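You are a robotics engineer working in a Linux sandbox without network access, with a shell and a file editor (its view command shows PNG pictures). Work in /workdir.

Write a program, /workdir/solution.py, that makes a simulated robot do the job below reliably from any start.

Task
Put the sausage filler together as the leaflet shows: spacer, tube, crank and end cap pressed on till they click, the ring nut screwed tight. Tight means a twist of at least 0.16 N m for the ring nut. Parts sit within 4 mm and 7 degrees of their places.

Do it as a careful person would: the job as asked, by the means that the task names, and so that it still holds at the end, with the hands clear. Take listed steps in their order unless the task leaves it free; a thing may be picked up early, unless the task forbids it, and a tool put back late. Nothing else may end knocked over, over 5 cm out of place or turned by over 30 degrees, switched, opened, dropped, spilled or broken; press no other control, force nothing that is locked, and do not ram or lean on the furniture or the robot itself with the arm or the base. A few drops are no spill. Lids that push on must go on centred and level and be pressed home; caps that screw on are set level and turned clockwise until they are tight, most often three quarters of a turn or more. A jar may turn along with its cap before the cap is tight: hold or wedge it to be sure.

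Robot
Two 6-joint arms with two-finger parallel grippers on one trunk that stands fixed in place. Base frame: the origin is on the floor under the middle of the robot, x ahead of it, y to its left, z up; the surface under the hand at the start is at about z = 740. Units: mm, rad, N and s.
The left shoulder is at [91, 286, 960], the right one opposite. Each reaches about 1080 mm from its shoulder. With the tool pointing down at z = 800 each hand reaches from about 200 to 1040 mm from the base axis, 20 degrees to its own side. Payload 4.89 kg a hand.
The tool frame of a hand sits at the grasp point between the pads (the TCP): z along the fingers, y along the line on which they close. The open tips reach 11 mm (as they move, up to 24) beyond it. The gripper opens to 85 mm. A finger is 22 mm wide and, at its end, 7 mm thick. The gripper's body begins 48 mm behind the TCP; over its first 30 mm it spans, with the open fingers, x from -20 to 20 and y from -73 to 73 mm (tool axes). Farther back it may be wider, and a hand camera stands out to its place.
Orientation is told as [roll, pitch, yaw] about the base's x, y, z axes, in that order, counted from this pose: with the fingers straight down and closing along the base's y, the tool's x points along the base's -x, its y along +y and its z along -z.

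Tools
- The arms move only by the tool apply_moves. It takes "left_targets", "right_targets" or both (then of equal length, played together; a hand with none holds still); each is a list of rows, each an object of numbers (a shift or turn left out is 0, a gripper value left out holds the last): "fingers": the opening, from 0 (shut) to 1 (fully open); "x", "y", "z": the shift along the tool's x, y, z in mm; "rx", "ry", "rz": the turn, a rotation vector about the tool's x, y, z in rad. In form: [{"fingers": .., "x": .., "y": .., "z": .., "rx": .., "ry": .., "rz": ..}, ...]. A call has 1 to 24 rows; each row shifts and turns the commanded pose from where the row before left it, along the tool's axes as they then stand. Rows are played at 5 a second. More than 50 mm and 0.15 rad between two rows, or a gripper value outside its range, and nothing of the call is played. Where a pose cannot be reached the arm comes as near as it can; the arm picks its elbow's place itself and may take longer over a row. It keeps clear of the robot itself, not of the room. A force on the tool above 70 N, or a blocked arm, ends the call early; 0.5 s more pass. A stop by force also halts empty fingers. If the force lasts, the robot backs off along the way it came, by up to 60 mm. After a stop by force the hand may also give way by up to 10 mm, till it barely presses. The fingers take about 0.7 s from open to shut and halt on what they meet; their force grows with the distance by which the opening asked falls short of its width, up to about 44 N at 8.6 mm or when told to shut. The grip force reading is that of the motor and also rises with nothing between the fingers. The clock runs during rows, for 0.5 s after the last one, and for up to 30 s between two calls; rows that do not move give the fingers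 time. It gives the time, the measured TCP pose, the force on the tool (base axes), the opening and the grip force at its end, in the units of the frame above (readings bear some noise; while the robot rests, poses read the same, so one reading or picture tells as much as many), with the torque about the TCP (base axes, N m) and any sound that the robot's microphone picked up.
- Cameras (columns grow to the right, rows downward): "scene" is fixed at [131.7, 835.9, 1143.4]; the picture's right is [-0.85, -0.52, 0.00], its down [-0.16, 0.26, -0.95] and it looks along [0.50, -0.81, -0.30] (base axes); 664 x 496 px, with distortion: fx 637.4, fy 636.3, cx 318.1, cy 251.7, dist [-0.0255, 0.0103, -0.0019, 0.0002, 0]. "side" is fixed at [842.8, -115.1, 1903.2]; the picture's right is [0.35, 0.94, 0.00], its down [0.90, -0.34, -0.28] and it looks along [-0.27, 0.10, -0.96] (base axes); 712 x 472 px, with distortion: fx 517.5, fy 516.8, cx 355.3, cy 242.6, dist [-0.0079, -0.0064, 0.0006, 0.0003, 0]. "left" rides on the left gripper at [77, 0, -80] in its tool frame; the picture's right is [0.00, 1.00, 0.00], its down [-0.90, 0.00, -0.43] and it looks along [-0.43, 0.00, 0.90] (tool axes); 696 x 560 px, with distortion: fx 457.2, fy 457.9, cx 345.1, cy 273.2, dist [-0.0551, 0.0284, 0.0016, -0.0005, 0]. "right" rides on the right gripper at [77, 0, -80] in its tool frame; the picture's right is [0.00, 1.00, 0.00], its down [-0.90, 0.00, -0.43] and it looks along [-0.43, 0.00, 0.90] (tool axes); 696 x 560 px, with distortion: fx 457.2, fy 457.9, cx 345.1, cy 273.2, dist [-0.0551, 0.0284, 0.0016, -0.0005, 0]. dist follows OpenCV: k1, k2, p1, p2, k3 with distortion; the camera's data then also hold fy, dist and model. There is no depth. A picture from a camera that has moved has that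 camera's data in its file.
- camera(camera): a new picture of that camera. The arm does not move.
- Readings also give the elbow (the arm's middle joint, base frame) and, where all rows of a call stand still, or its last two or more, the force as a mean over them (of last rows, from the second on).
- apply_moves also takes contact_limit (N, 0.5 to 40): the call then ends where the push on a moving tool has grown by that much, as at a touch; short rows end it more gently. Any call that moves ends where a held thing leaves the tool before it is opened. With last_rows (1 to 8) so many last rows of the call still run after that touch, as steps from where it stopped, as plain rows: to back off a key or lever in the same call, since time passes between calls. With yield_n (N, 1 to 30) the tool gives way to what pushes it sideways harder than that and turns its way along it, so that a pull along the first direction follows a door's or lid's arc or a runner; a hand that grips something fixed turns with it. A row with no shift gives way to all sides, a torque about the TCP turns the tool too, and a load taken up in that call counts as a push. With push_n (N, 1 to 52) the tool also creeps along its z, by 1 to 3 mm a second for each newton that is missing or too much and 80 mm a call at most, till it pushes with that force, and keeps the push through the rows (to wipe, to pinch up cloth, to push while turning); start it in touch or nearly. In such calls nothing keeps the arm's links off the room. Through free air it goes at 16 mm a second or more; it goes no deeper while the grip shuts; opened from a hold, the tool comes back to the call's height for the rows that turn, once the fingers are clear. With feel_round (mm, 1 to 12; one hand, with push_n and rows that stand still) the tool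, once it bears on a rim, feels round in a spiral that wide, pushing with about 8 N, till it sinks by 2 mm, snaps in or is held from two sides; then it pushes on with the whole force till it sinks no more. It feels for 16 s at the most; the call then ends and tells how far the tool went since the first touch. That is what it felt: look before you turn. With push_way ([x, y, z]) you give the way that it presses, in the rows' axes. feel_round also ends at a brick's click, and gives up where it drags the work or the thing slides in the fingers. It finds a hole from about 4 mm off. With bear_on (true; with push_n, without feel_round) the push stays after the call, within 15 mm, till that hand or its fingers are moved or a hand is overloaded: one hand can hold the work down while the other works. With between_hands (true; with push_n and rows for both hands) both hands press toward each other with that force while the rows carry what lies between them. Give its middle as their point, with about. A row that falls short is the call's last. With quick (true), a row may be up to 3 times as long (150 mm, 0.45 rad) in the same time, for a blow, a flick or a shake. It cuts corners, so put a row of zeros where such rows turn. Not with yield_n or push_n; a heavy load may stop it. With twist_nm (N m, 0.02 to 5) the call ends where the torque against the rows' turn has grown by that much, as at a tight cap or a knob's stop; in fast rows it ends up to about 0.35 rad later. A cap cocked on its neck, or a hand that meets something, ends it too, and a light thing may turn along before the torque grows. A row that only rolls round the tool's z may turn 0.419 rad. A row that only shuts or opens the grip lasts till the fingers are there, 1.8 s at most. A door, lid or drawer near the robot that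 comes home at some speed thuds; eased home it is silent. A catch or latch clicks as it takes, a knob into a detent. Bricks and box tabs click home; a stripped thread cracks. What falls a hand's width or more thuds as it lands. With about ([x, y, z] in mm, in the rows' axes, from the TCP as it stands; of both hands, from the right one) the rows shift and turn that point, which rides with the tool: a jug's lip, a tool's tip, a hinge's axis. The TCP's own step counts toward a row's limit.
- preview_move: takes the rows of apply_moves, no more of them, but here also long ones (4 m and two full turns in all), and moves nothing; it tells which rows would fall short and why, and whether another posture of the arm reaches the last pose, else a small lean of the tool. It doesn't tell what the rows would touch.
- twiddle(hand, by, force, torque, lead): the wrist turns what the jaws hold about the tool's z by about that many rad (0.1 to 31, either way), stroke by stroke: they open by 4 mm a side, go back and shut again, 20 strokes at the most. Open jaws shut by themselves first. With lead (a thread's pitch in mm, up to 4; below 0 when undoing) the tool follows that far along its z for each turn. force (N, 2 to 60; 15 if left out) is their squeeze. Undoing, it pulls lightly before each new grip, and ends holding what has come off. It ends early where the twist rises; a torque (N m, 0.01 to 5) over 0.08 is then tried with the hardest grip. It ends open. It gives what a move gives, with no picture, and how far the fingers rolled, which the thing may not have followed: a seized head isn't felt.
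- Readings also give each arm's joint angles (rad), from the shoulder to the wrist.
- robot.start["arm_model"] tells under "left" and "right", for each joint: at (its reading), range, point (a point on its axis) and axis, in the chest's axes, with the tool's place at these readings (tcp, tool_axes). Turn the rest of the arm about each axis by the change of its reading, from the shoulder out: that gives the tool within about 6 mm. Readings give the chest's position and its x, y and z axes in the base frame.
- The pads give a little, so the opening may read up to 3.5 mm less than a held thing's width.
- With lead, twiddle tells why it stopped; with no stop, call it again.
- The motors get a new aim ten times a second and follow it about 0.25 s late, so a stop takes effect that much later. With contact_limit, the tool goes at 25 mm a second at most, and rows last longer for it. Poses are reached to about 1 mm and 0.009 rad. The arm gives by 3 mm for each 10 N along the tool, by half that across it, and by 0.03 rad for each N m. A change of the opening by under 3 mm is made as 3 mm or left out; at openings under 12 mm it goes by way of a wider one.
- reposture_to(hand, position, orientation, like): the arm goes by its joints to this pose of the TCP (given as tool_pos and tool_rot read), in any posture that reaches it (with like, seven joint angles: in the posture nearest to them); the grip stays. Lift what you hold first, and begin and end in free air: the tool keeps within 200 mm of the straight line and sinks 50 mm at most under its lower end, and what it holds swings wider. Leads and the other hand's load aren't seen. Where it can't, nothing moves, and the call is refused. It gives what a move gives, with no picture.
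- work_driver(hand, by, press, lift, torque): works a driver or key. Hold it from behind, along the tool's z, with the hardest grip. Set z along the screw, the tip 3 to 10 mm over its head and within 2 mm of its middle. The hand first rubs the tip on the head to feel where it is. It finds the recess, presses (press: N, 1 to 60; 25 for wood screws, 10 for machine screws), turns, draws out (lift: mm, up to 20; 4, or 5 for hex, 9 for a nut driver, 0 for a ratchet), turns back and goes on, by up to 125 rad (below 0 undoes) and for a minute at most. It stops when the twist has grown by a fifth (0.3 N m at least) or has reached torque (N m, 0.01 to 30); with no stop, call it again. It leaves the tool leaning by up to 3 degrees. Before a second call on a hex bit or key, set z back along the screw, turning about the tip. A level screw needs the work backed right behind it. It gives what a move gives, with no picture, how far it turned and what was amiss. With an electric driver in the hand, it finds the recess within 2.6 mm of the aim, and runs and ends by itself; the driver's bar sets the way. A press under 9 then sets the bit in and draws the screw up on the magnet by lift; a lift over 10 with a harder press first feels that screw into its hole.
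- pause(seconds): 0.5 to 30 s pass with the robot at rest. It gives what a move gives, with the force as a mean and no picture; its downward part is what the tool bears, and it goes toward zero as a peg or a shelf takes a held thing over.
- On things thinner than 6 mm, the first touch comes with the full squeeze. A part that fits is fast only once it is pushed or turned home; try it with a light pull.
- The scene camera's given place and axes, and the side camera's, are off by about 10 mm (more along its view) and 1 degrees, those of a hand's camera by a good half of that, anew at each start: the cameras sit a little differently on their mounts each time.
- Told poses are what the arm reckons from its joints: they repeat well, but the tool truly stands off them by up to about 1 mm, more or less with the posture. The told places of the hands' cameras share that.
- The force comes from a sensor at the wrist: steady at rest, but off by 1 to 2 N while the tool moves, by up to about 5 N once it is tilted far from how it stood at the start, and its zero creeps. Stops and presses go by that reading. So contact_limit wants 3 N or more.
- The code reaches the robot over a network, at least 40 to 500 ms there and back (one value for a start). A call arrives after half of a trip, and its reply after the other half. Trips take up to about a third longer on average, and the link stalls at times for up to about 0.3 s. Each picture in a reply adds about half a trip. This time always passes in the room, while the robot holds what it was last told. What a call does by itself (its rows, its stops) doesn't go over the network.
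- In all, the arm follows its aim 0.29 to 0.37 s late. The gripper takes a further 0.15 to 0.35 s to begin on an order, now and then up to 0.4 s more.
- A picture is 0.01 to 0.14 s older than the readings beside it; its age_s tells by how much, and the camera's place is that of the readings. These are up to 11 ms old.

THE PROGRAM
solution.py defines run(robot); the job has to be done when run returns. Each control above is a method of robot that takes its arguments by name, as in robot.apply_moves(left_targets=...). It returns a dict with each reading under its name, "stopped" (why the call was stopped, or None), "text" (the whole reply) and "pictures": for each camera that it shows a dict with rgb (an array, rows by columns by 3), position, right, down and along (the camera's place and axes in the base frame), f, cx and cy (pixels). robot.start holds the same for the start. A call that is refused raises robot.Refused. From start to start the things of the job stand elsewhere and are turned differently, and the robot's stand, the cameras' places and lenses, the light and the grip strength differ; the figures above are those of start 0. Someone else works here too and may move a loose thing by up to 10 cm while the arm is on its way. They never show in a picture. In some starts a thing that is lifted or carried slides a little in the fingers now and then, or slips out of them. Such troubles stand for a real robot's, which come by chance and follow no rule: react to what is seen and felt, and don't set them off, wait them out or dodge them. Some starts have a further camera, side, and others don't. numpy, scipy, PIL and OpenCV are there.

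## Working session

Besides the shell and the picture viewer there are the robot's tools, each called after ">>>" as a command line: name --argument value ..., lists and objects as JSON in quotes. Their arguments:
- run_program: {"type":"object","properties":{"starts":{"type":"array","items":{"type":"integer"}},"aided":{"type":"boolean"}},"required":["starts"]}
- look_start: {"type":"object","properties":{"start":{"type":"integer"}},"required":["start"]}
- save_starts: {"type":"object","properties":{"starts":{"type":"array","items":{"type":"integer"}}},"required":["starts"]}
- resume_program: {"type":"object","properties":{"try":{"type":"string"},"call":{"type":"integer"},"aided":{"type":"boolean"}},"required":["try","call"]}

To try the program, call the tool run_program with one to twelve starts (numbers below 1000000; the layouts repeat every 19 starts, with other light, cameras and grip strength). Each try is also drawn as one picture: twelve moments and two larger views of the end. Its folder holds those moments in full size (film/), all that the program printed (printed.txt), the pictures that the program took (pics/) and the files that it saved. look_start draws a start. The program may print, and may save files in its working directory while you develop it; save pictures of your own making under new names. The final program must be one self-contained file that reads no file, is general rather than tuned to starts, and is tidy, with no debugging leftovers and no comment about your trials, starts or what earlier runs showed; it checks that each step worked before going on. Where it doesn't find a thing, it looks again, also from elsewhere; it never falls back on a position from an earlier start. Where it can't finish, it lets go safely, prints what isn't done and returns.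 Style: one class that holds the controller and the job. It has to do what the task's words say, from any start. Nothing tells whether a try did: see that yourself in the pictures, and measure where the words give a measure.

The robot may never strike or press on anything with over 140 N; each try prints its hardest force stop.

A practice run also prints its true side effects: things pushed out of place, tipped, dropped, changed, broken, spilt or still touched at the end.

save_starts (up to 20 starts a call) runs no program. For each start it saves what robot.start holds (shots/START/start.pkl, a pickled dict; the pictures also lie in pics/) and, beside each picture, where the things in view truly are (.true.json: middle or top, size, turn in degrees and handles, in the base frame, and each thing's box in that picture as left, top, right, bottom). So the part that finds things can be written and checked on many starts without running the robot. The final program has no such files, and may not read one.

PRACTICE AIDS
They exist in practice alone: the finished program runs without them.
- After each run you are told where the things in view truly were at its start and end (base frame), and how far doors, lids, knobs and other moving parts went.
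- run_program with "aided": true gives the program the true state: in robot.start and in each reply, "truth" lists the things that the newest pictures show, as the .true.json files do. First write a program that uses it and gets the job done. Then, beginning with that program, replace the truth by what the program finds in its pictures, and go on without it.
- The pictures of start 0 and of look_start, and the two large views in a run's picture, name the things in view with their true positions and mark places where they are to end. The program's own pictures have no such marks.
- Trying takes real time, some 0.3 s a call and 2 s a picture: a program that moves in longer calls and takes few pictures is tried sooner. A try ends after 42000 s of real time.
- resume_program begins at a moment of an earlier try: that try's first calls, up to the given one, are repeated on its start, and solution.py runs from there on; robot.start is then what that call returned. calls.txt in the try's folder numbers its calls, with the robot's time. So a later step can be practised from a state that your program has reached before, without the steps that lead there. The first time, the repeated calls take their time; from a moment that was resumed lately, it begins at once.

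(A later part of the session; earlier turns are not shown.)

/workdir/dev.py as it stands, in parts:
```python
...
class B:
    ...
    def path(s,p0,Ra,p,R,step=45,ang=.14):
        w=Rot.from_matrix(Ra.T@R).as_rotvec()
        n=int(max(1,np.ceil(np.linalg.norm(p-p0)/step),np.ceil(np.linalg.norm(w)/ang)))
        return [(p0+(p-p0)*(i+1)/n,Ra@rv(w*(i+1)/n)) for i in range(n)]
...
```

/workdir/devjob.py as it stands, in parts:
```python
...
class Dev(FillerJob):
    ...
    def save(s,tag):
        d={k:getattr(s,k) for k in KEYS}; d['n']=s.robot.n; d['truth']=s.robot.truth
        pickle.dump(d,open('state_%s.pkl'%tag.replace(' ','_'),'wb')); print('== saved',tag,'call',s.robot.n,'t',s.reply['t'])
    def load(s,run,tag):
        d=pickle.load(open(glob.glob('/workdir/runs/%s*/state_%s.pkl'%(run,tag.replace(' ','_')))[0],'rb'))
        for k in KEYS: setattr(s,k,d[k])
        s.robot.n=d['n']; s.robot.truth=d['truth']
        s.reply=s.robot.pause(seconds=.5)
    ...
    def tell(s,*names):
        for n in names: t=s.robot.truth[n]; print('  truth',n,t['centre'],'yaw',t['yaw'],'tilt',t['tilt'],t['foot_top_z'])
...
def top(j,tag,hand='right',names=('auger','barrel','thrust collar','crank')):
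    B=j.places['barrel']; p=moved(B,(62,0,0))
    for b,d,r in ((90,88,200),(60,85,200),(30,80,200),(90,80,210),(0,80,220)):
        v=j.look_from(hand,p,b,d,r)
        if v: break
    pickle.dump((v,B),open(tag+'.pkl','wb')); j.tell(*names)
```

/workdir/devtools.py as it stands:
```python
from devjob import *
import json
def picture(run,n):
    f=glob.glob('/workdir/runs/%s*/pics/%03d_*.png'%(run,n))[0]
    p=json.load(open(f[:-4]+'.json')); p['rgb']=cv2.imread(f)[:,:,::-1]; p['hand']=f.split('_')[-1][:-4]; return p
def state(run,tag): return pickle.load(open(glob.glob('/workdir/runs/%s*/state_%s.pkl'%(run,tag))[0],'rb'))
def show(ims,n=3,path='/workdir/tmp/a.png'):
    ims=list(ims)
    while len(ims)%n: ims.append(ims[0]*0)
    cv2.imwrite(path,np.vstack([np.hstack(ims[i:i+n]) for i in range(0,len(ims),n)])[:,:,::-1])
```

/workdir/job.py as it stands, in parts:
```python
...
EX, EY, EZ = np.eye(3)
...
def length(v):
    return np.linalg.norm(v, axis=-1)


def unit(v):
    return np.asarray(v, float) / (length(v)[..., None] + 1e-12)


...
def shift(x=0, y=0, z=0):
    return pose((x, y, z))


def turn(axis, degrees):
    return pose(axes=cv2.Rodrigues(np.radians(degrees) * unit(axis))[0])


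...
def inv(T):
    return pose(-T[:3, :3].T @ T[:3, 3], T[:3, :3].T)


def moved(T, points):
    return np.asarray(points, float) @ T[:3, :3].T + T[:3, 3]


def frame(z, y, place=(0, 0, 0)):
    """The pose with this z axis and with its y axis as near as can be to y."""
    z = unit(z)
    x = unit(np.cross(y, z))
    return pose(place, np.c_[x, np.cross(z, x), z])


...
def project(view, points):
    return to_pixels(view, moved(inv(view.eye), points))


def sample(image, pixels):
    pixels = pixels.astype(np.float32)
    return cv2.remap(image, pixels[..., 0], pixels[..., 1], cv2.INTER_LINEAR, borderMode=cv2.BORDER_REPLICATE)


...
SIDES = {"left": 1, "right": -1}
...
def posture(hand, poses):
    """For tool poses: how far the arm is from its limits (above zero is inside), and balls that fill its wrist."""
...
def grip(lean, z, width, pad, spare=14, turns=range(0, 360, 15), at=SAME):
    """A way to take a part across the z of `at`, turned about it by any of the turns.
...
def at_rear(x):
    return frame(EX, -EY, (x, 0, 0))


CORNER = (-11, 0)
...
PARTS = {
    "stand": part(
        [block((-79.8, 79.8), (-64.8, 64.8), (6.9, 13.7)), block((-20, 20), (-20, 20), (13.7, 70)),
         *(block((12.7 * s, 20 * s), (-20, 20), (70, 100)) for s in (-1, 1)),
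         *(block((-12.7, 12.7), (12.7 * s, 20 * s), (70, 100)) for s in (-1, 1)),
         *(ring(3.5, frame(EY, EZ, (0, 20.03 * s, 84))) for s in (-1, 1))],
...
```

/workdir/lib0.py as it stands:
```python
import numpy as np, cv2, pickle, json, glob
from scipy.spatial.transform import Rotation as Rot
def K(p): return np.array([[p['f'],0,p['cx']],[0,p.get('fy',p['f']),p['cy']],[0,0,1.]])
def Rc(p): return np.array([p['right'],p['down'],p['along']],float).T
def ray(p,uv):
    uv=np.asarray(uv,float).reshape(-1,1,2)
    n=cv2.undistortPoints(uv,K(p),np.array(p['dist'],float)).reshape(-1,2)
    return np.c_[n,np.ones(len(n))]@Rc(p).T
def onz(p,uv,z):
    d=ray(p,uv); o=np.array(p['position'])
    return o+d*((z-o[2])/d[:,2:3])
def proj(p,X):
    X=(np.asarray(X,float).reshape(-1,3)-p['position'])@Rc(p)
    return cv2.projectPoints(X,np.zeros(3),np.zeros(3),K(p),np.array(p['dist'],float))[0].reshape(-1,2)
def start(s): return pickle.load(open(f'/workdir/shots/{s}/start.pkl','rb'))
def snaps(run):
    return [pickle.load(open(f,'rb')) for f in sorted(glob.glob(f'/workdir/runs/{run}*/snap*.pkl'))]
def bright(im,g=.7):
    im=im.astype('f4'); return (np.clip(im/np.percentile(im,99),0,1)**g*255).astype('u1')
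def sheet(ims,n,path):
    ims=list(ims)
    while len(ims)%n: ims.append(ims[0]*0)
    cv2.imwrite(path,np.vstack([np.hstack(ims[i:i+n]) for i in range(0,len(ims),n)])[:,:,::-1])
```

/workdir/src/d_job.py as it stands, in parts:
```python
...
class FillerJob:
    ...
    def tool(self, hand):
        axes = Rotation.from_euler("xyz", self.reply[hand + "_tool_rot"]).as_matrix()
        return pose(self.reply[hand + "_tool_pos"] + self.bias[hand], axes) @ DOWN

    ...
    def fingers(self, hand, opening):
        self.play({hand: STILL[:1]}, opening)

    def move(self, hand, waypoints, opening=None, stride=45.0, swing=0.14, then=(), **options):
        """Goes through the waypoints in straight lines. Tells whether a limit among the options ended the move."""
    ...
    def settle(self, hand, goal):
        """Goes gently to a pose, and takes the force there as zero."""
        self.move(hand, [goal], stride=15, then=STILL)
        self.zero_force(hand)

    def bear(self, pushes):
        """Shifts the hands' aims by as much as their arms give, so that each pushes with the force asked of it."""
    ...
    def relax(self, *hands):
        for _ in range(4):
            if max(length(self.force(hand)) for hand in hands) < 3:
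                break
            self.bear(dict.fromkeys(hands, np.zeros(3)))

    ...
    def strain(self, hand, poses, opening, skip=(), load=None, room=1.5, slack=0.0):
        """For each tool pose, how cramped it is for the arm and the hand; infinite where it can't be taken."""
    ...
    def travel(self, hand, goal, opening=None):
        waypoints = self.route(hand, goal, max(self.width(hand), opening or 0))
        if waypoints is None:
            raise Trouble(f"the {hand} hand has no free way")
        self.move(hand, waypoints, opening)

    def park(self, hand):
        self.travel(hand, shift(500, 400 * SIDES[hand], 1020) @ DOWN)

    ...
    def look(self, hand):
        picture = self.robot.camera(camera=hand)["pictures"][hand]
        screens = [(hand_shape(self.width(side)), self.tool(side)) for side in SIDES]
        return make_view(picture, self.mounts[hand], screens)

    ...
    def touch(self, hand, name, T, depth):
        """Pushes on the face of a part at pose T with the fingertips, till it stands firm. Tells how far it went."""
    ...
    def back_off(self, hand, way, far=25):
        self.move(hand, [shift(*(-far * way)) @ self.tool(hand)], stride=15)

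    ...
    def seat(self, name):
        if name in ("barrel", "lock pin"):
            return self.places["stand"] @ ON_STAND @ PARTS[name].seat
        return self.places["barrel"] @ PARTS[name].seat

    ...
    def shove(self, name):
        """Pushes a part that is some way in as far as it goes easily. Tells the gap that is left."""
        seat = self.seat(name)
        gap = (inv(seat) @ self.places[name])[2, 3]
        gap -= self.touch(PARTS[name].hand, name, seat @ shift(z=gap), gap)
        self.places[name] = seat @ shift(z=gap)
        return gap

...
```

```bash
cd /workdir; cat > solution.py <<'E'
import sys; sys.path.insert(0,'/workdir')
from devjob import *
def run(robot):
    j=Dev(robot); j.load('029','on')
    n='crank'; way=-j.seat(n)[:3,2]
    j.move('right',[shift(y=-120,z=30)@j.tool('right')])
    PARTS['tube'].shoves=grip(44,76,11,CORNER)
    j.places[n]=j.seat(n)@shift(z=0.5); print('gap',j.shove(n))
    print(j.touch('left','tube',j.places['tube'],0)); j.save('both')
    j.robot.loud=True
    for push in (14,25,37,44,50,55,60,63,65,65):
        if j.clicked: break
        j.bear({'right':push*way,'left':-push*way}); print('   rel %.2f'%(j.tool('left')-j.tool('right'))[1,3])
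    j.robot.loud=False
    j.look('right'); j.tell('barrel','auger','thrust collar','crank'); j.look('left'); j.tell('tube','ring nut')
    j.relax(*SIDES); j.back_off('right',way); j.back_off('left',-way)
    top(j,'a'); j.save('pressed')
E
```

```text
(no output)
```

>>> resume_program --try "029_start8" --call 341 --aided true

```text
start 8: the program ran to its end; ended at 781 s after 33 calls; force stops 0; side effects: none; picture: runs/030_start8/film.png
truly, at the start (base frame, mm): filler stand middle [673.0, -73.0, 790.0], turned -164.0 degrees; filler barrel middle [797.0, -324.0, 807.0], turned -87.0 degrees; lock pin middle [605.0, 164.0, 763.0], turned -93.0 degrees; feed auger middle [805.0, 206.0, 767.0], turned -3.0 degrees; thrust collar middle [572.0, -363.0, 749.0], turned -102.0 degrees; feed hopper middle [796.0, -463.0, 768.0], turned -162.0 degrees; meat pusher middle [686.0, -462.0, 789.0], turned 125.0 degrees; star spacer middle [687.0, 289.0, 752.0], turned -37.0 degrees; sausage tube middle [703.0, 155.0, 782.0], turned -93.0 degrees; ring nut middle [575.0, 291.0, 759.0], turned -175.0 degrees; hand crank middle [683.0, -359.0, 774.0], turned -89.0 degrees; end cap middle [647.0, -562.0, 749.0], turned 48.0 degrees; green tray middle [701.0, 220.0, 754.0], turned -93.0 degrees; orange tray middle [708.0, -382.0, 755.0], turned -89.0 degrees
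truly, at the end (base frame, mm): filler stand middle [618.0, -29.0, 790.0], turned -90.0 degrees; filler barrel middle [619.0, -33.0, 875.0], turned -89.0 degrees; lock pin middle [611.0, -29.0, 823.0], turned -90.0 degrees; feed auger middle [619.0, -46.0, 867.0], turned 7.0 degrees; thrust collar middle [619.0, -83.0, 866.0], turned 1.0 degrees; feed hopper middle [796.0, -463.0, 768.0], turned -162.0 degrees; meat pusher middle [686.0, -462.0, 789.0], turned 125.0 degrees; star spacer middle [618.0, 13.0, 868.0], turned -179.0 degrees; sausage tube middle [618.0, 51.0, 868.0], turned -179.0 degrees; ring nut middle [618.0, 14.0, 868.0], turned 1.0 degrees; hand crank middle [620.0, -119.0, 830.0], turned 45.0 degrees; end cap middle [647.0, -562.0, 749.0], turned 48.0 degrees; green tray middle [700.0, 220.0, 754.0], turned -93.0 degrees; orange tray middle [708.0, -382.0, 755.0], turned -89.0 degrees; sausage filler leaflet middle [1002.0, -181.0, 873.0], turned -90.0 degrees
6] F [-0.15, 28.62, 0.51] T [-0.19, 0.01, -0.22] w 11.2  
  #356 t748.8 r 6  [625.2, -125.8, 875.5] F [-0.59, -31.48, 4.71] T [-0.06, -0.09, -0.04] w 13.6  
   rel 239.34
  #357 t750.9 l 6  [620.6, 112.8, 876.5] F [-2.11, 37.78, 2.29] T [-0.19, 0.04, -0.35] w 11.5  
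  #357 t750.9 r 6  [625.2, -125.7, 875.7] F [-0.38, -39.41, 4.3] T [-0.11, -0.1, 0.01] w 13.6  
   rel 239.14
  #358 t753.0 l 6  [620.6, 112.6, 876.8] F [-0.75, 43.61, -0.05] T [-0.08, 0.02, -0.36] w 11.5  
  #358 t753.0 r 6  [625.0, -125.6, 875.7] F [1.51, -44.92, 3.32] T [-0.21, -0.12, 0.0] w 13.6  
   rel 238.84
  #359 t755.2 l 6  [620.2, 112.5, 876.9] F [-1.08, 49.81, -0.46] T [0.04, -0.01, -0.41] w 11.5  
  #359 t755.2 r 6  [625.4, -125.3, 875.4] F [0.33, -51.11, 5.52] T [-0.16, -0.09, 0.08] w 14.1  
   rel 238.44
  #360 t757.3 l 6  [620.7, 112.5, 877.1] F [-1.51, 55.61, -0.24] T [0.18, 0.08, -0.36] w 12.0  
  #360 t757.3 r 6  [625.2, -125.3, 875.6] F [-0.13, -56.7, 3.18] T [-0.34, -0.15, 0.11] w 14.1  
   rel 238.44
  #361 t759.4 l 6  [620.7, 112.6, 876.9] F [-0.37, 58.59, 0.7] T [0.11, 0.1, -0.36] w 12.0  
  #361 t759.4 r 6  [625.1, -125.1, 875.8] F [0.28, -61.83, 2.78] T [-0.35, -0.1, 0.16] w 14.1  
   rel 238.34
  #362 t761.6 l 6  [620.7, 112.5, 877.1] F [-1.08, 61.03, -0.69] T [0.17, 0.05, -0.34] w 12.0  
  #362 t761.6 r 6  [624.9, -125.2, 875.9] F [0.36, -62.0, 2.27] T [-0.38, -0.05, 0.21] w 11.5  
   rel 238.34
  #363 t763.7 l 6  [620.8, 112.5, 877.2] F [-0.93, 61.36, -1.33] T [0.2, 0.03, -0.34] w 12.0  
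  #363 t763.7 r 6  [624.7, -125.4, 876.0] F [0.81, -64.18, 2.2] T [-0.47, -0.11, 0.19] w 11.5  
   rel 238.54
  truth barrel [619.0, -34.0, 875.0] yaw 112.0 tilt 90 [811.0, 938.0]
  truth auger [619.0, -46.0, 867.0] yaw -1.0 tilt 90 [850.0, 884.0]
  truth thrust collar [620.0, -83.0, 866.0] yaw 1.0 tilt 90 [848.0, 884.0]
  truth crank [620.0, -118.0, 831.0] yaw -1.0 tilt 90 [782.0, 879.0]
  truth tube [618.0, 51.0, 868.0] yaw -179.0 tilt 90 [837.0, 899.0]
  truth ring nut [618.0, 13.0, 868.0] yaw 1.0 tilt 90 [831.0, 905.0]
  #370 t774.3 r 2  [624.5, -150.1, 877.6] F [-1.3, -0.3, 1.0] T [-0.05, -0.11, -0.1] w 13.1 stopped in row 2 (right hand): the held thing left the tool 
  truth auger [619.0, -46.0, 867.0] yaw 7.0 tilt 90 [850.0, 884.0]
  truth barrel [619.0, -33.0, 875.0] yaw -89.0 tilt 90 [811.0, 938.0]
  truth thrust collar [619.0, -83.0, 866.0] yaw 1.0 tilt 90 [848.0, 884.0]
  truth crank [620.0, -119.0, 830.0] yaw 45.0 tilt 91 [782.0, 879.0]
== saved pressed call 374 t 780.8
```

```bash
cd /workdir; cat > tmp/prof.py <<'E'
from devtools import *
import sys
def prof(v,B,r,lo,hi,dz=0):
    e=moved(inv(B),v.eye[:3,3]); n=unit([0,e[1],e[2]]); u=np.cross(n,EX)
    xs=np.arange(lo,hi,.05); a=np.linspace(-.25,.25,15)
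    P=xs[None,:,None]*EX+r*(np.cos(a)[:,None,None]*n+np.sin(a)[:,None,None]*u)+dz*EZ
    p=sample(v.image,project(v,moved(B,P))).mean(0)
    g=length(cv2.GaussianBlur(np.gradient(p,axis=0),(1,0),sigmaX=.1,sigmaY=3))*20
    return [(round(float(xs[i]),2),int(g[i])) for i in range(1,len(xs)-1) if g[i]>=g[i-1] and g[i]>g[i+1] and g[i]>12]
for f in sys.argv[1:]:
    v,B=pickle.load(open(f,'rb')); print(f)
    print('  barrel',prof(v,B,23,40,48)); print('  collar',prof(v,B,13,42,60,-2)); print('  hub',prof(v,B,12,53,73,-1)); print('  tip',prof(v,B,3,66,82,-1))
E
./py tmp/prof.py runs/026_start8/{a,b,c}.pkl runs/02[789]_start8/a.pkl runs/030_start8/a.pkl; head -20 runs/030_start8/printed.txt | cut -c1-150
```

```text
runs/026_start8/a.pkl
  barrel [(43.05, 161), (45.1, 15)]
  collar [(43.25, 13), (50.2, 16), (54.0, 18), (54.55, 22)]
  hub [(54.0, 18), (54.55, 21), (57.4, 12), (67.1, 52)]
  tip [(67.05, 84), (74.95, 48), (76.0, 15), (77.7, 41)]
runs/026_start8/b.pkl
  barrel [(43.1, 147), (45.25, 20)]
  collar [(43.25, 16), (50.1, 14), (51.25, 15), (54.45, 20)]
  hub [(54.4, 19), (67.05, 59)]
  tip [(66.85, 96), (74.8, 56), (77.25, 16), (78.85, 38)]
runs/026_start8/c.pkl
  barrel [(43.8, 147)]
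  collar [(46.45, 17), (50.6, 16), (57.15, 19), (57.8, 37)]
  hub [(57.15, 18), (57.8, 37), (62.55, 12), (69.0, 14), (70.1, 45)]
  tip [(70.1, 79), (77.95, 84), (78.95, 55)]
runs/027_start8/a.pkl
  barrel [(44.3, 172), (46.3, 17)]
  collar [(42.15, 158), (44.35, 18), (51.3, 13), (55.2, 23), (56.15, 165)]
  hub [(55.2, 23), (56.15, 165), (68.8, 111)]
  tip [(68.5, 108), (72.25, 12), (73.75, 13), (75.85, 25), (77.2, 45)]
runs/028_start8/a.pkl
  barrel [(41.0, 14), (44.35, 102)]
  collar [(45.0, 12), (45.9, 16), (57.0, 97)]
  hub [(57.0, 96), (69.8, 47), (71.1, 32)]
  tip [(69.35, 42), (70.6, 51), (73.65, 15), (74.55, 12), (78.35, 30), (79.7, 46)]
runs/029_start8/a.pkl
  barrel [(43.3, 177), (45.45, 15)]
  collar [(43.5, 13), (54.45, 46), (56.15, 180)]
  hub [(54.45, 46), (56.15, 181), (68.75, 103)]
  tip [(68.5, 88), (71.45, 14), (75.95, 50)]
runs/030_start8/a.pkl
  barrel [(43.85, 154), (45.9, 16)]
  collar [(43.9, 17), (51.0, 14), (54.9, 42), (56.1, 179)]
  hub [(54.9, 42), (56.1, 179), (69.0, 79)]
  tip [(68.85, 75), (70.35, 12), (73.7, 16), (75.5, 31), (76.75, 33)]
  #348 t734.1 r 6 {'contact_limit': 6} [625.0, -125.6, 875.3] F [-0.9, -3.1, 0.6] T [0.11, -0.08, -0.14] w 13.1 stopped in row 6 (right hand): CONTACT
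gap -1.275215747954467
  #353 t742.4 l 5 {'contact_limit': 6} [621.1, 113.2, 876.7] F [0.5, 0.7, -3.4] T [-0.29, -0.02, -0.11] w 11.2 stopped in row 5 (left hand): CONTACT 
-0.34861337348168736
== saved both call 353 t 742.4
  #354 t744.5 l 6  [620.6, 113.2, 876.4] F [0.09, 5.11, -1.24] T [-0.28, -0.03, -0.1] w 11.2  
  #354 t744.5 r 6  [625.1, -126.3, 875.4] F [-0.79, -9.84, 2.75] T [0.06, -0.09, -0.15] w 13.1  
   rel 240.14
  #355 t746.6 l 6  [620.8, 112.8, 876.4] F [-0.4, 16.45, 0.76] T [-0.3, 0.02, -0.19] w 11.2  
  #355 t746.6 r 6  [624.9, -126.1, 875.5] F [0.41, -17.96, 4.6] T [0.08, -0.11, -0.17] w 13.1  
   rel 239.54
  #356 t748.8 l 6  [620.4, 112.9, 876.6] F [-0.15, 28.62, 0.51] T [-0.19, 0.01, -0.22] w 11.2  
  #356 t748.8 r 6  [625.2, -125.8, 875.5] F [-0.59, -31.48, 4.71] T [-0.06, -0.09, -0.04] w 13.6  
   rel 239.34
  #357 t750.9 l 6  [620.6, 112.8, 876.5] F [-2.11, 37.78, 2.29] T [-0.19, 0.04, -0.35] w 11.5  
  #357 t750.9 r 6  [625.2, -125.7, 875.7] F [-0.38, -39.41, 4.3] T [-0.11, -0.1, 0.01] w 13.6  
   rel 239.14
  #358 t753.0 l 6  [620.6, 112.6, 876.8] F [-0.75, 43.61, -0.05] T [-0.08, 0.02, -0.36] w 11.5  
  #358 t753.0 r 6  [625.0, -125.6, 875.7] F [1.51, -44.92, 3.32] T [-0.21, -0.12, 0.0] w 13.6  
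   rel 238.84
```

```bash
cd /workdir
ls runs/005_start8/pics runs/005_start8 | head -70; cat runs/005_start8/solution.py
```

```text
runs/005_start8:
calls.txt
film
film.png
pics
printed.txt
snap000.pkl
snap001.pkl
snap002.pkl
snap003.pkl
snap004.pkl
snap005.pkl
snap006.pkl
snap007.pkl
snap008.pkl
snap009.pkl
snap010.pkl
solution.py

runs/005_start8/pics:
000_left.json
000_left.png
000_right.json
000_right.png
000_scene.json
000_scene.png
000_side.json
000_side.png
069_right.json
069_right.png
073_right.json
073_right.png
075_right.json
075_right.png
078_right.json
078_right.png
080_right.json
080_right.png
082_right.json
082_right.png
085_right.json
085_right.png
087_right.json
087_right.png
089_right.json
089_right.png
105_left.json
105_left.png
109_left.json
109_left.png
import sys; sys.path.insert(0,'/workdir')
from dev import *
def run(robot):
    b=B(robot); h='right'
    T=dict(b.truth); D=rot([0,0,0])
    def raw(rows,**k):
        b.note(robot.apply_moves(**{h+'_targets':rows},**k)); b.say(h)
    b.go('left',[520,480,1080],D)
    b.go(h,[540,-100,900],D)
    print('zero'); [raw([dict(x=0)]) for i in range(3)]
    print('small'); [raw([dict(y=.3)]) for i in range(6)]
    print('small back'); [raw([dict(y=-.3)]) for i in range(4)]
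    print('big'); 
    for i in range(3): raw([dict(y=-45)]*3); raw([dict(y=45)]*3)
    print('turn+shift'); raw([dict(x=40,rz=.14)]); raw([dict(rz=-.14)]); raw([dict(x=-40)])
    b.sync(h)
    b.go(h,[560,-190,800],D)
    for w in (85,60,45,25,0):
        b.grip(h,w); b.go(h,[560,-190,770],D,quiet=True); b.go(h,[560,-190,740],D,step=3,contact_limit=5)
        raw([dict(x=0)]*2)
        if w==0:
            raw([dict(z=3)]); raw([dict(x=0)]*2); raw([dict(x=0)]*2); raw([dict(z=3)]); raw([dict(z=-1)]); print(b.last['text'])
        b.sync(h); b.go(h,[560,-190,780],D,quiet=True)
    b.snap(h,'f0')
    b.go(h,[560,-190,1000],D,quiet=True)
    for w in (10,20,30,40,50,60,70,85):
        b.grip(h,w); b.snap(h,'f%d'%w)
    # stand
    c=np.array(T['filler stand']['centre']); yaw=np.radians(T['filler stand']['yaw']+180)
    R=rot([0,0,yaw]); b.go(h,[c[0],c[1],900],R,fingers=70); b.go(h,[c[0],c[1],825],R); b.grip(h,0)
    b.go(h,[c[0],c[1],845],R,step=5,still=3)
    print(b.last['text'])
    R=rot([0,0,yaw+np.radians(74)])
    b.go(h,[c[0],c[1]+20,845],R,still=3); b.go(h,[c[0],c[1]+20,815],R,step=4,contact_limit=8); b.grip(h,70); b.go(h,[c[0],c[1]+20,960],R)
    # gripper portrait
    b.go(h,[620,-60,1000],rot([0,0,0]),fingers=45)
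    for yaw in (0,np.pi/2):
        b.go(h,[620,-60,1000],rot([0,0,yaw]))
        p,R=b.viewpose([610,-60,1080],-90,15,330)
        if b.can('left',(p,R)): b.go('left',p,R); b.snap('left','portrait')
        else: print('cannot')
```

```bash
cd /workdir; cat > tmp/v.py <<'E'
from devtools import *
ims=[]
for run,n in (('005',105),('005',109),('005',69),('005',75)):
    p=picture(run,n); im=(255*(p['rgb']/255.)**.5).astype(np.uint8)[::-1,::-1].copy(); im=cv2.resize(im,None,fx=1.3,fy=1.3,interpolation=cv2.INTER_CUBIC); ims.append(im)
show(ims,2)
E
./py tmp/v.py
```

```text
(no output)
```

View /workdir/tmp/a.png

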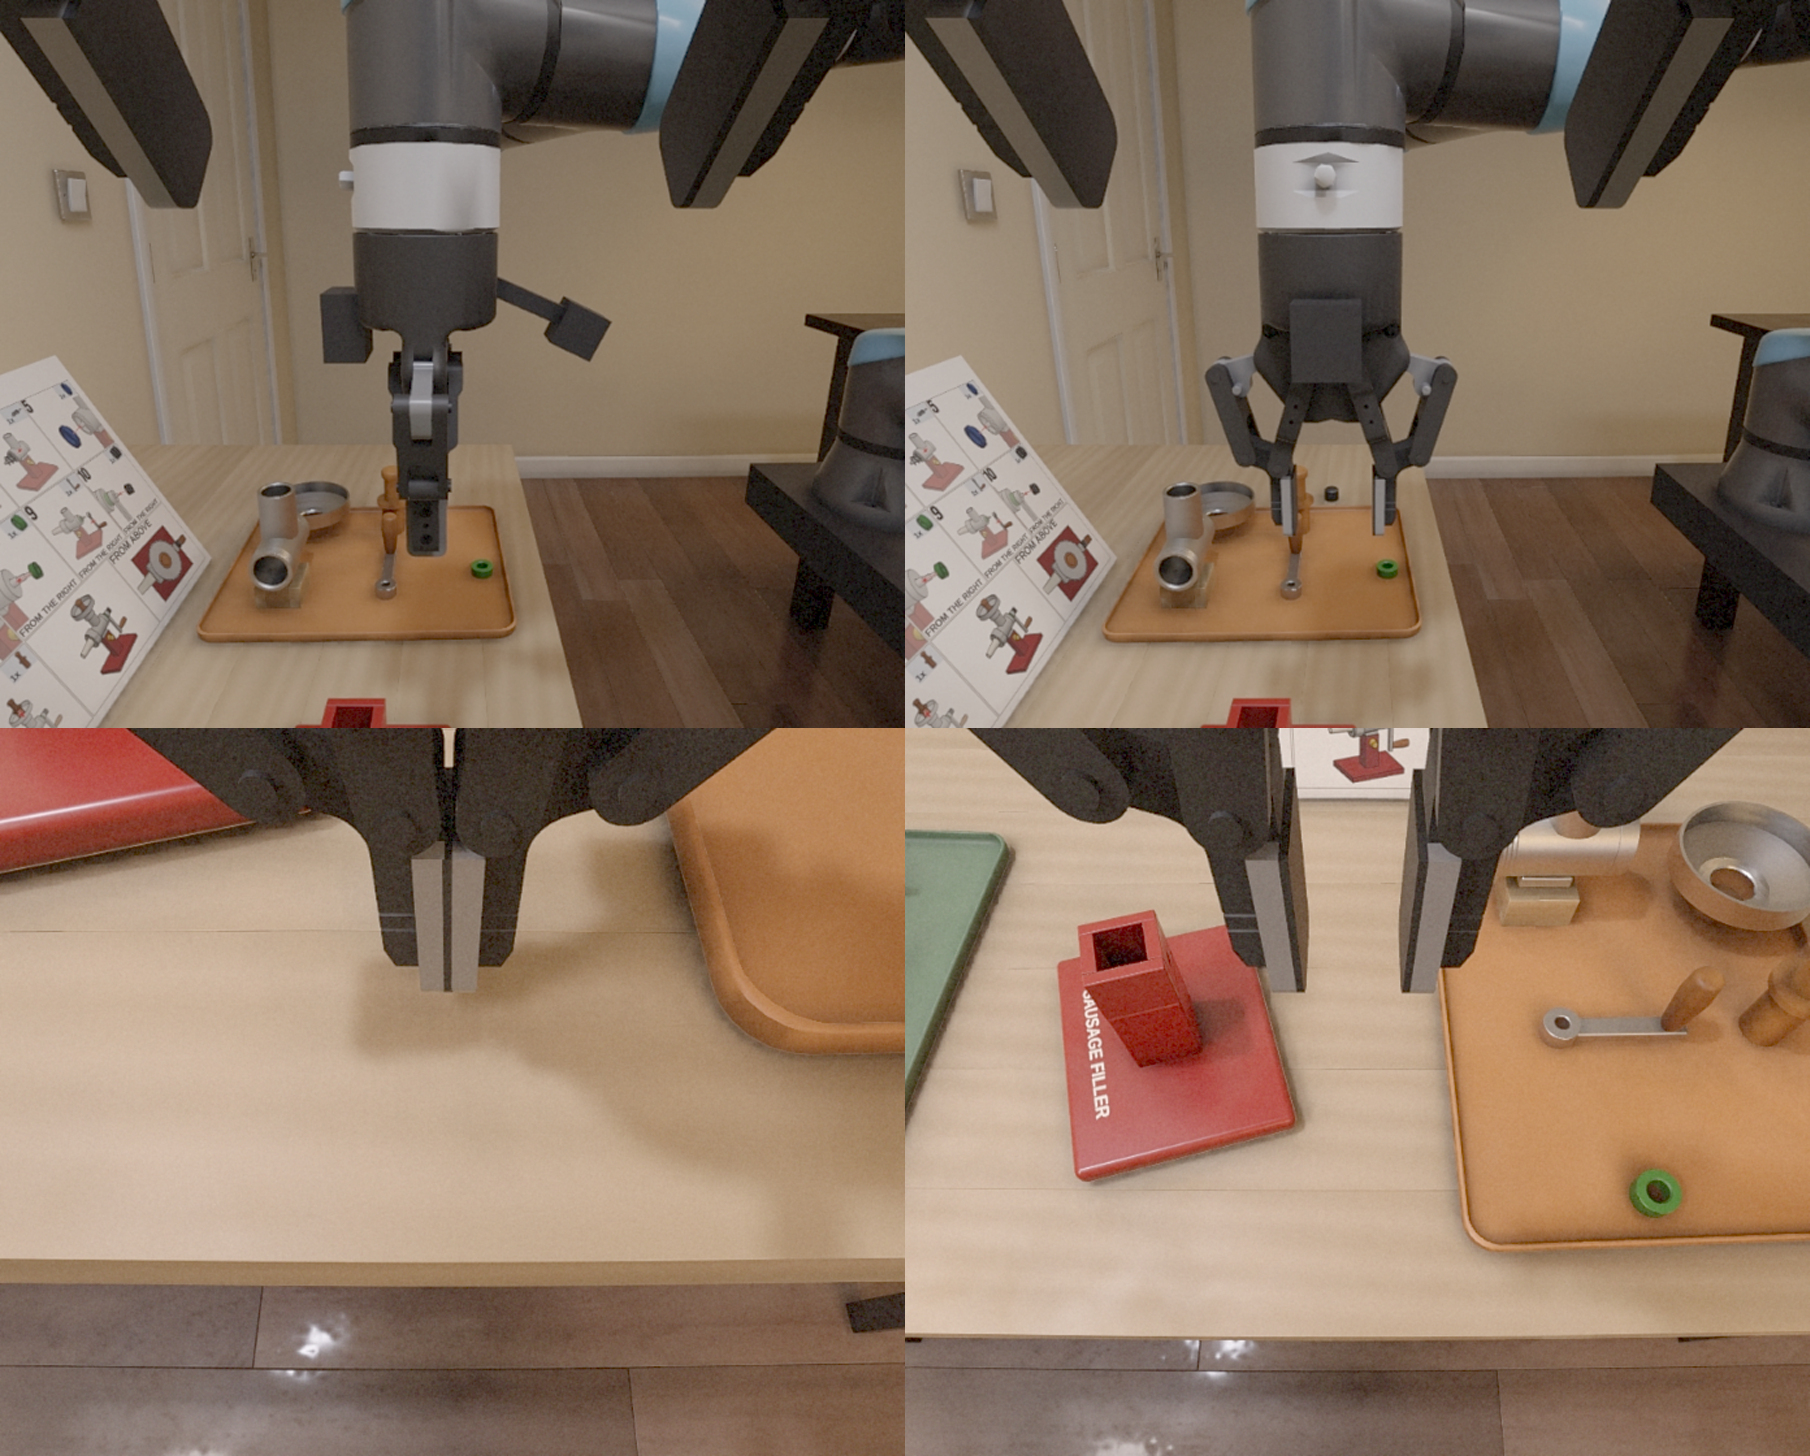

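```bash
cd /workdir; cat > solution.py <<'E'
import sys; sys.path.insert(0,'/workdir')
from devjob import *
def run(robot):
    j=Dev(robot); j.load('029','on')
    n='crank'; way=-j.seat(n)[:3,2]; B=j.places['barrel']
    j.move('right',[shift(y=-180,z=30)@j.tool('right')])
    def over(x,z): return B@frame(-EZ,EY,(x+11,0,z+24.1))
    print(j.strain('left',[over(71,-4),over(71,30)],20,slack=3))
    j.travel('left',over(71.5,70)); j.fingers('left',20)
    j.robot.loud=True
    j.settle('left',over(71,-6)); j.fingers('left',0)
    j.move('left',[shift(*(-6*way))@j.aims['left']],stride=1,contact_limit=5)
    x=(inv(B)@j.tool('left'))[0,3]-11; print('x',x)
    j.fingers('left',16); j.move('left',[over(73,16)],stride=10); j.fingers('left',0)
    j.settle('left',over(73,8)); j.move('left',[over(73,-4)],stride=1.5,contact_limit=6)
    print('touch',(inv(B)@j.tool('left'))[:3,3]-(11,0,24.1))
    for f in (20,35,42,42): j.bear({'left':-f*EZ})
    held=(inv(B)@j.tool('left'))[:3,3]-(11,0,24.1); print('held',held)
    j.look('left'); j.tell('barrel','auger','crank','stand'); j.save('held')
    def pusher(x,flip):
        g=grip(20,0,17,CORNER,turns=(0,),at=shift(z=held[2]-4)@at_rear(x))[0]
        return B@g.tool@turn(EZ,flip)
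    for flip in (0,180): print(flip,j.strain('right',[pusher(71,flip),pusher(100,flip)],17,slack=4),posture('right',[pusher(71,flip)])[0])
    j.travel('right',pusher(150,180)); j.fingers('right',17)
    j.settle('right',pusher(100,180)); j.look('right'); j.settle('right',pusher(77,180)); j.look('right')
    j.move('right',[pusher(66,180)],stride=1.5,contact_limit=5); j.save('both')
    for push in (12,20,27,33,38,43,48,53):
        if j.clicked: break
        j.bear({'right':push*way}); print('   x',(inv(pusher(0,180))@j.tool('right'))[:3,3]@(inv(pusher(0,180))@B)[:3,0],'left',(inv(B)@j.tool('left'))[:3,3]-(11,0,24.1),j.reply['left_wrist_force'])
    j.look('right'); j.tell('barrel','auger','thrust collar','crank','stand')
    j.robot.loud=False
    j.relax('right'); j.back_off('right',way,90); j.relax('left'); j.back_off('left',-EZ,60); j.park('left')
    top(j,'a'); j.save('pressed')
E
```

```text
(no output)
```

>>> resume_program --try "029_start8" --call 341 --aided true

```text
start 8: the program crashed; ended at 724 s after 2 calls; force stops 0; side effects: none; picture: runs/031_start8/film.png
truly, at the start (base frame, mm): filler stand middle [673.0, -73.0, 790.0], turned -164.0 degrees; filler barrel middle [797.0, -324.0, 807.0], turned -87.0 degrees; lock pin middle [605.0, 164.0, 763.0], turned -93.0 degrees; feed auger middle [805.0, 206.0, 767.0], turned -3.0 degrees; thrust collar middle [572.0, -363.0, 749.0], turned -102.0 degrees; feed hopper middle [796.0, -463.0, 768.0], turned -162.0 degrees; meat pusher middle [686.0, -462.0, 789.0], turned 125.0 degrees; star spacer middle [687.0, 289.0, 752.0], turned -37.0 degrees; sausage tube middle [703.0, 155.0, 782.0], turned -93.0 degrees; ring nut middle [575.0, 291.0, 759.0], turned -175.0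 degrees; hand crank middle [683.0, -359.0, 774.0], turned -89.0 degrees; end cap middle [647.0, -562.0, 749.0], turned 48.0 degrees; green tray middle [701.0, 220.0, 754.0], turned -93.0 degrees; orange tray middle [708.0, -382.0, 755.0], turned -89.0 degrees
truly, at the end (base frame, mm): filler stand middle [619.0, -29.0, 790.0], turned -90.0 degrees; filler barrel middle [619.0, -33.0, 875.0], turned -89.0 degrees; lock pin middle [611.0, -29.0, 823.0], turned -90.0 degrees; feed auger middle [619.0, -45.0, 867.0], turned 3.0 degrees; feed hopper middle [796.0, -463.0, 768.0], turned -162.0 degrees; meat pusher middle [686.0, -462.0, 789.0], turned 125.0 degrees; star spacer middle [618.0, 14.0, 868.0], turned -179.0 degrees; sausage tube middle [617.0, 52.0, 868.0], turned -179.0 degrees; ring nut middle [618.0, 14.0, 868.0], turned 1.0 degrees; hand crank middle [620.0, -118.0, 830.0], turned 80.0 degrees; end cap middle [647.0, -562.0, 749.0], turned 48.0 degrees; green tray middle [700.0, 220.0, 754.0], turned -93.0 degrees; orange tray middle [708.0, -382.0, 755.0], turned -89.0 degrees; sausage filler leaflet middle [1002.0, -181.0, 873.0], turned -90.0 degrees
[inf inf]
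Traceback (most recent call last):
  File "solution.py", line 9, in run
    j.travel('left',over(71.5,70)); j.fingers('left',20)
    ~~~~~~~~^^^^^^^^^^^^^^^^^^^^^^
  File "/workdir/job.py", line 690, in travel
    raise Trouble(f"the {hand} hand has no free way")
job.Trouble: the left hand has no free way
```

```bash
cd /workdir; cat runs/031_start8/printed.txt | cut -c1-170 | grep -v fit0
```

```text
[inf inf]
Traceback (most recent call last):
  File "solution.py", line 9, in run
    j.travel('left',over(71.5,70)); j.fingers('left',20)
    ~~~~~~~~^^^^^^^^^^^^^^^^^^^^^^
  File "/workdir/job.py", line 690, in travel
    raise Trouble(f"the {hand} hand has no free way")
job.Trouble: the left hand has no free way
```

```bash
cd /workdir; cat > tmp/t.py <<'E'
from devtools import *
d=state('029','on'); B=d['places']['barrel']
for yaw in (0,180):
  for roll in (-30,-15,0,15,30):
    T=B@turn(EX,roll)@frame(-EZ,EY,(83,0,27))@turn(EZ,yaw)
    print(yaw,roll,posture('left',[T])[0], T[:3,0], posture('left',[T])[1][0][:,:3].round().tolist())
for flip in (0,180):
  for lean in (15,20,25,30):
    g=grip(lean,0,17,CORNER,turns=(0,),at=at_rear(71))[0]; T=B@g.tool@turn(EZ,flip)
    print(flip,lean,posture('right',[T])[0],posture('right',[T])[1][0][:,:3].round().tolist())
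E
./py tmp/t.py; cat kin.py | head -60
```

```text
0 -30 [[ 0.14 12.98  6.69  7.29]] [-0.02  1.    0.  ] [[767.0, -121.0, 1093.0], [672.0, -80.0, 1145.0], [709.0, -15.0, 1145.0], [745.0, 51.0, 1145.0]]
0 -15 [[ 1.53 11.6   6.91  7.63]] [-0.02  1.    0.  ] [[703.0, -123.0, 1124.0], [602.0, -74.0, 1150.0], [641.0, -10.0, 1150.0], [679.0, 54.0, 1150.0]]
0 0 [[ 2.91 10.21  7.    7.88]] [-0.02  1.    0.  ] [[634.0, -126.0, 1136.0], [532.0, -70.0, 1137.0], [574.0, -8.0, 1137.0], [616.0, 55.0, 1137.0]]
0 15 [[4.22 8.91 6.87 8.04]] [-0.02  1.    0.  ] [[563.0, -128.0, 1130.0], [467.0, -68.0, 1107.0], [513.0, -8.0, 1107.0], [558.0, 52.0, 1107.0]]
0 30 [[5.33 7.8  6.43 8.06]] [-0.02  1.    0.  ] [[497.0, -129.0, 1107.0], [410.0, -68.0, 1061.0], [459.0, -11.0, 1061.0], [508.0, 46.0, 1061.0]]
180 -30 [[ 0.14 12.98  6.69  3.58]] [ 0.02 -1.   -0.  ] [[767.0, -121.0, 1093.0], [672.0, -80.0, 1145.0], [709.0, -15.0, 1145.0], [745.0, 51.0, 1145.0]]
180 -15 [[ 1.53 11.6   6.91  3.25]] [ 0.02 -1.   -0.  ] [[703.0, -123.0, 1124.0], [602.0, -74.0, 1150.0], [641.0, -10.0, 1150.0], [679.0, 54.0, 1150.0]]
180 0 [[ 2.91 10.21  7.    2.99]] [ 0.02 -1.   -0.  ] [[634.0, -126.0, 1136.0], [532.0, -70.0, 1137.0], [574.0, -8.0, 1137.0], [616.0, 55.0, 1137.0]]
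180 15 [[4.22 8.91 6.87 2.83]] [ 0.02 -1.   -0.  ] [[563.0, -128.0, 1130.0], [467.0, -68.0, 1107.0], [513.0, -8.0, 1107.0], [558.0, 52.0, 1107.0]]
180 30 [[5.33 7.8  6.43 2.81]] [ 0.02 -1.   -0.  ] [[497.0, -129.0, 1107.0], [410.0, -68.0, 1061.0], [459.0, -11.0, 1061.0], [508.0, 46.0, 1061.0]]
0 15 [[ 8.44  4.69 -0.    3.18]] [[639.0, -366.0, 917.0], [543.0, -343.0, 977.0], [532.0, -417.0, 977.0], [522.0, -491.0, 977.0]]
0 20 [[8.58 4.54 0.68 3.76]] [[640.0, -360.0, 942.0], [536.0, -337.0, 986.0], [526.0, -411.0, 986.0], [516.0, -485.0, 986.0]]
0 25 [[8.63 4.49 1.38 4.18]] [[640.0, -352.0, 965.0], [532.0, -330.0, 998.0], [523.0, -404.0, 998.0], [514.0, -479.0, 998.0]]
0 30 [[8.62 4.5  2.08 4.5 ]] [[640.0, -342.0, 987.0], [529.0, -321.0, 1011.0], [522.0, -396.0, 1011.0], [514.0, -471.0, 1011.0]]
180 15 [[ 8.44  4.69 -0.    7.7 ]] [[639.0, -366.0, 917.0], [543.0, -343.0, 977.0], [532.0, -417.0, 977.0], [522.0, -491.0, 977.0]]
180 20 [[8.58 4.54 0.68 7.12]] [[640.0, -360.0, 942.0], [536.0, -337.0, 986.0], [526.0, -411.0, 986.0], [516.0, -485.0, 986.0]]
180 25 [[8.63 4.49 1.38 6.7 ]] [[640.0, -352.0, 965.0], [532.0, -330.0, 998.0], [523.0, -404.0, 998.0], [514.0, -479.0, 998.0]]
180 30 [[8.62 4.5  2.08 6.38]] [[640.0, -342.0, 987.0], [529.0, -321.0, 1011.0], [522.0, -396.0, 1011.0], [514.0, -471.0, 1011.0]]
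import numpy as np
from scipy.spatial.transform import Rotation as Rot
R0=np.diag([-1.,1,-1])
def rot(rpy): return Rot.from_euler('xyz',rpy).as_matrix()@R0
def rv(v): return Rot.from_rotvec(v).as_matrix()
class Arm:
    def __init__(s,m,chest):
        k=[0,1,3,4,5,6]
        s.q0=np.array(m['at'])[k]; s.rng=np.array(m['range'])[k]
        s.P=np.array(m['point'])[k]+chest; s.A=np.array(m['axis'])[k]; s.A/=np.linalg.norm(s.A,axis=1)[:,None]
        s.tcp=np.array(m['tcp'])+chest; s.Rt=np.array(m['tool_axes']).T
    def fk(s,q):
        R=np.eye(3); t=np.zeros(3); P=[];A=[]
        for i in range(6):
            P.append(R@s.P[i]+t); A.append(R@s.A[i])
            Ri=rv(s.A[i]*(q[i]-s.q0[i]))
            t=R@(s.P[i]-Ri@s.P[i])+t; R=R@Ri
        return R@s.tcp+t,R@s.Rt,np.array(P),np.array(A)
    def ik(s,p,R,q,it=40):
        q=np.array(q,float)
        for _ in range(it):
            pp,RR,P,A=s.fk(q)
            e=np.r_[(p-pp)/300,Rot.from_matrix(R@RR.T).as_rotvec()]
            if np.linalg.norm(e)<1e-4: return q,True
            J=np.vstack([np.cross(A,pp-P).T/300,A.T])
            d=np.linalg.solve(J.T@J+1e-4*np.eye(6),J.T@e)
            q=np.clip(q+d/max(1,np.abs(d).max()/.3),s.rng[:,0],s.rng[:,1])
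        return q,False
```

```bash
cd /workdir; sed -i "s/j.move('right',\[shift(y=-180,z=30)@j.tool('right')\])/j.park('right')/" solution.py
```

```text
(no output)
```

>>> resume_program --try "029_start8" --call 341 --aided true

```text
start 8: the program ran to its end; ended at 809 s after 41 calls; force stops 0; side effects: none; picture: runs/032_start8/film.png
truly, at the start (base frame, mm): filler stand middle [673.0, -73.0, 790.0], turned -164.0 degrees; filler barrel middle [797.0, -324.0, 807.0], turned -87.0 degrees; lock pin middle [605.0, 164.0, 763.0], turned -93.0 degrees; feed auger middle [805.0, 206.0, 767.0], turned -3.0 degrees; thrust collar middle [572.0, -363.0, 749.0], turned -102.0 degrees; feed hopper middle [796.0, -463.0, 768.0], turned -162.0 degrees; meat pusher middle [686.0, -462.0, 789.0], turned 125.0 degrees; star spacer middle [687.0, 289.0, 752.0], turned -37.0 degrees; sausage tube middle [703.0, 155.0, 782.0], turned -93.0 degrees; ring nut middle [575.0, 291.0, 759.0], turned -175.0 degrees; hand crank middle [683.0, -359.0, 774.0], turned -89.0 degrees; end cap middle [647.0, -562.0, 749.0], turned 48.0 degrees; green tray middle [701.0, 220.0, 754.0], turned -93.0 degrees; orange tray middle [708.0, -382.0, 755.0], turned -89.0 degrees
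truly, at the end (base frame, mm): filler stand middle [617.0, -13.0, 790.0], turned -91.0 degrees; filler barrel middle [618.0, -17.0, 875.0], turned 91.0 degrees; lock pin middle [610.0, -13.0, 823.0], turned -91.0 degrees; feed auger middle [618.0, -29.0, 867.0], turned 10.0 degrees; thrust collar middle [617.0, -66.0, 866.0], turned -1.0 degrees; feed hopper middle [796.0, -463.0, 768.0], turned -162.0 degrees; meat pusher middle [686.0, -462.0, 789.0], turned 125.0 degrees; sausage tube middle [619.0, 68.0, 868.0], turned 179.0 degrees; ring nut middle [619.0, 30.0, 868.0], turned -1.0 degrees; hand crank middle [616.0, -102.0, 830.0], turned 165.0 degrees; end cap middle [647.0, -562.0, 749.0], turned 48.0 degrees; green tray middle [700.0, 220.0, 754.0], turned -93.0 degrees; orange tray middle [708.0, -382.0, 755.0], turned -89.0 degrees; sausage filler leaflet middle [1002.0, -181.0, 873.0], turned -90.0 degrees
 
  #361 t764.5 r 7  [620.6, -159.3, 866.3] F [-1.32, -1.55, 0.38] T [0.1, -0.03, -0.09] w 17.3  
  #363 t766.9 r 5  [620.4, -136.4, 865.7] F [-1.72, -1.21, 0.17] T [0.09, -0.06, -0.17] w 17.3  
  #365 t769.1 r 8 {'contact_limit': 5} [621.1, -134.3, 866.3] F [-0.4, -3.0, 2.1] T [0.12, -0.03, -0.15] w 17.6 stopped in row 5 (right hand): CONTACT 
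== saved both call 365 t 769.1
  #366 t771.3 r 6  [621.2, -133.2, 866.1] F [-1.22, -7.96, 1.13] T [0.13, -0.02, -0.12] w 17.9  
   x 73.88923849166942 left [74.74  0.91  5.61] [-3.1, 2.6, 5.9]
  #367 t773.4 r 6  [620.6, -127.9, 865.7] F [-1.92, -1.87, 0.5] T [0.06, -0.09, -0.22] w 17.3  
   x 68.57899383051507 left [75.45  1.3   4.01] [-0.6, -0.1, 0.4]
  #368 t775.5 r 6  [621.8, -126.2, 865.6] F [-3.74, -16.66, 4.49] T [0.13, -0.09, -0.13] w 17.6  
   x 66.90484394380815 left [75.75  1.19  4.01] [-0.9, 0.1, 0.4]
  #369 t777.7 r 6  [622.3, -123.2, 866.2] F [-2.21, -26.04, 4.6] T [0.32, -0.06, -0.19] w 14.7  
   x 63.914382064461776 left [75.25  1.2   4.91] [-1.2, 1.9, 3.2]
  #370 t779.8 r 6  [622.2, -122.0, 866.2] F [-0.37, -31.26, 4.09] T [0.4, -0.03, -0.17] w 14.7  
   x 62.71256493470195 left [75.05  1.2   5.31] [-1.6, 3.1, 4.3]
  #371 t781.9 r 6  [621.8, -117.3, 864.8] F [-0.84, -26.28, 1.7] T [0.33, 0.0, -0.08] w 15.2  
   x 58.0091331101809 left [74.94  1.    5.51] [-1.2, 3.2, 4.8]
  #372 t784.1 r 6  [621.1, -113.3, 864.6] F [-1.89, -34.54, 1.47] T [0.61, 0.03, -0.02] w 15.2  
   x 53.99593465317116 left [73.25  1.44  5.4 ] [-2.4, 9.0, 5.9]
  #373 t786.2 r 6  [621.5, -109.7, 863.8] F [-1.28, -42.04, 0.11] T [0.85, 0.09, 0.01] w 15.2  
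   x 50.40737529403367 left [70.07  2.11  4.69] [-3.6, 18.6, 5.9]
  truth barrel [618.0, -16.0, 875.0] yaw 86.0 tilt 90 [811.0, 938.0]
  truth auger [618.0, -29.0, 867.0] yaw -76.0 tilt 90 [850.0, 885.0]
  truth thrust collar [617.0, -66.0, 866.0] yaw -1.0 tilt 90 [849.0, 884.0]
  truth crank [616.0, -102.0, 831.0] yaw -174.0 tilt 90 [783.0, 880.0]
  truth stand [617.0, -13.0, 790.0] yaw -91.0 tilt 0 [740.0, 840.0]
  #375 t788.7 r 6  [621.0, -112.0, 863.8] F [1.64, -13.71, -2.86] T [-0.04, -0.05, -0.2] w 17.9 stopped in row 6 (right hand): the held thing left the tool 
  truth auger [618.0, -29.0, 867.0] yaw 10.0 tilt 90 [850.0, 884.0]
  truth barrel [618.0, -17.0, 875.0] yaw 91.0 tilt 90 [811.0, 938.0]
  truth thrust collar [617.0, -66.0, 866.0] yaw -1.0 tilt 90 [848.0, 884.0]
  truth crank [616.0, -102.0, 830.0] yaw 165.0 tilt 90 [782.0, 879.0]
== saved pressed call 382 t 808.1
```

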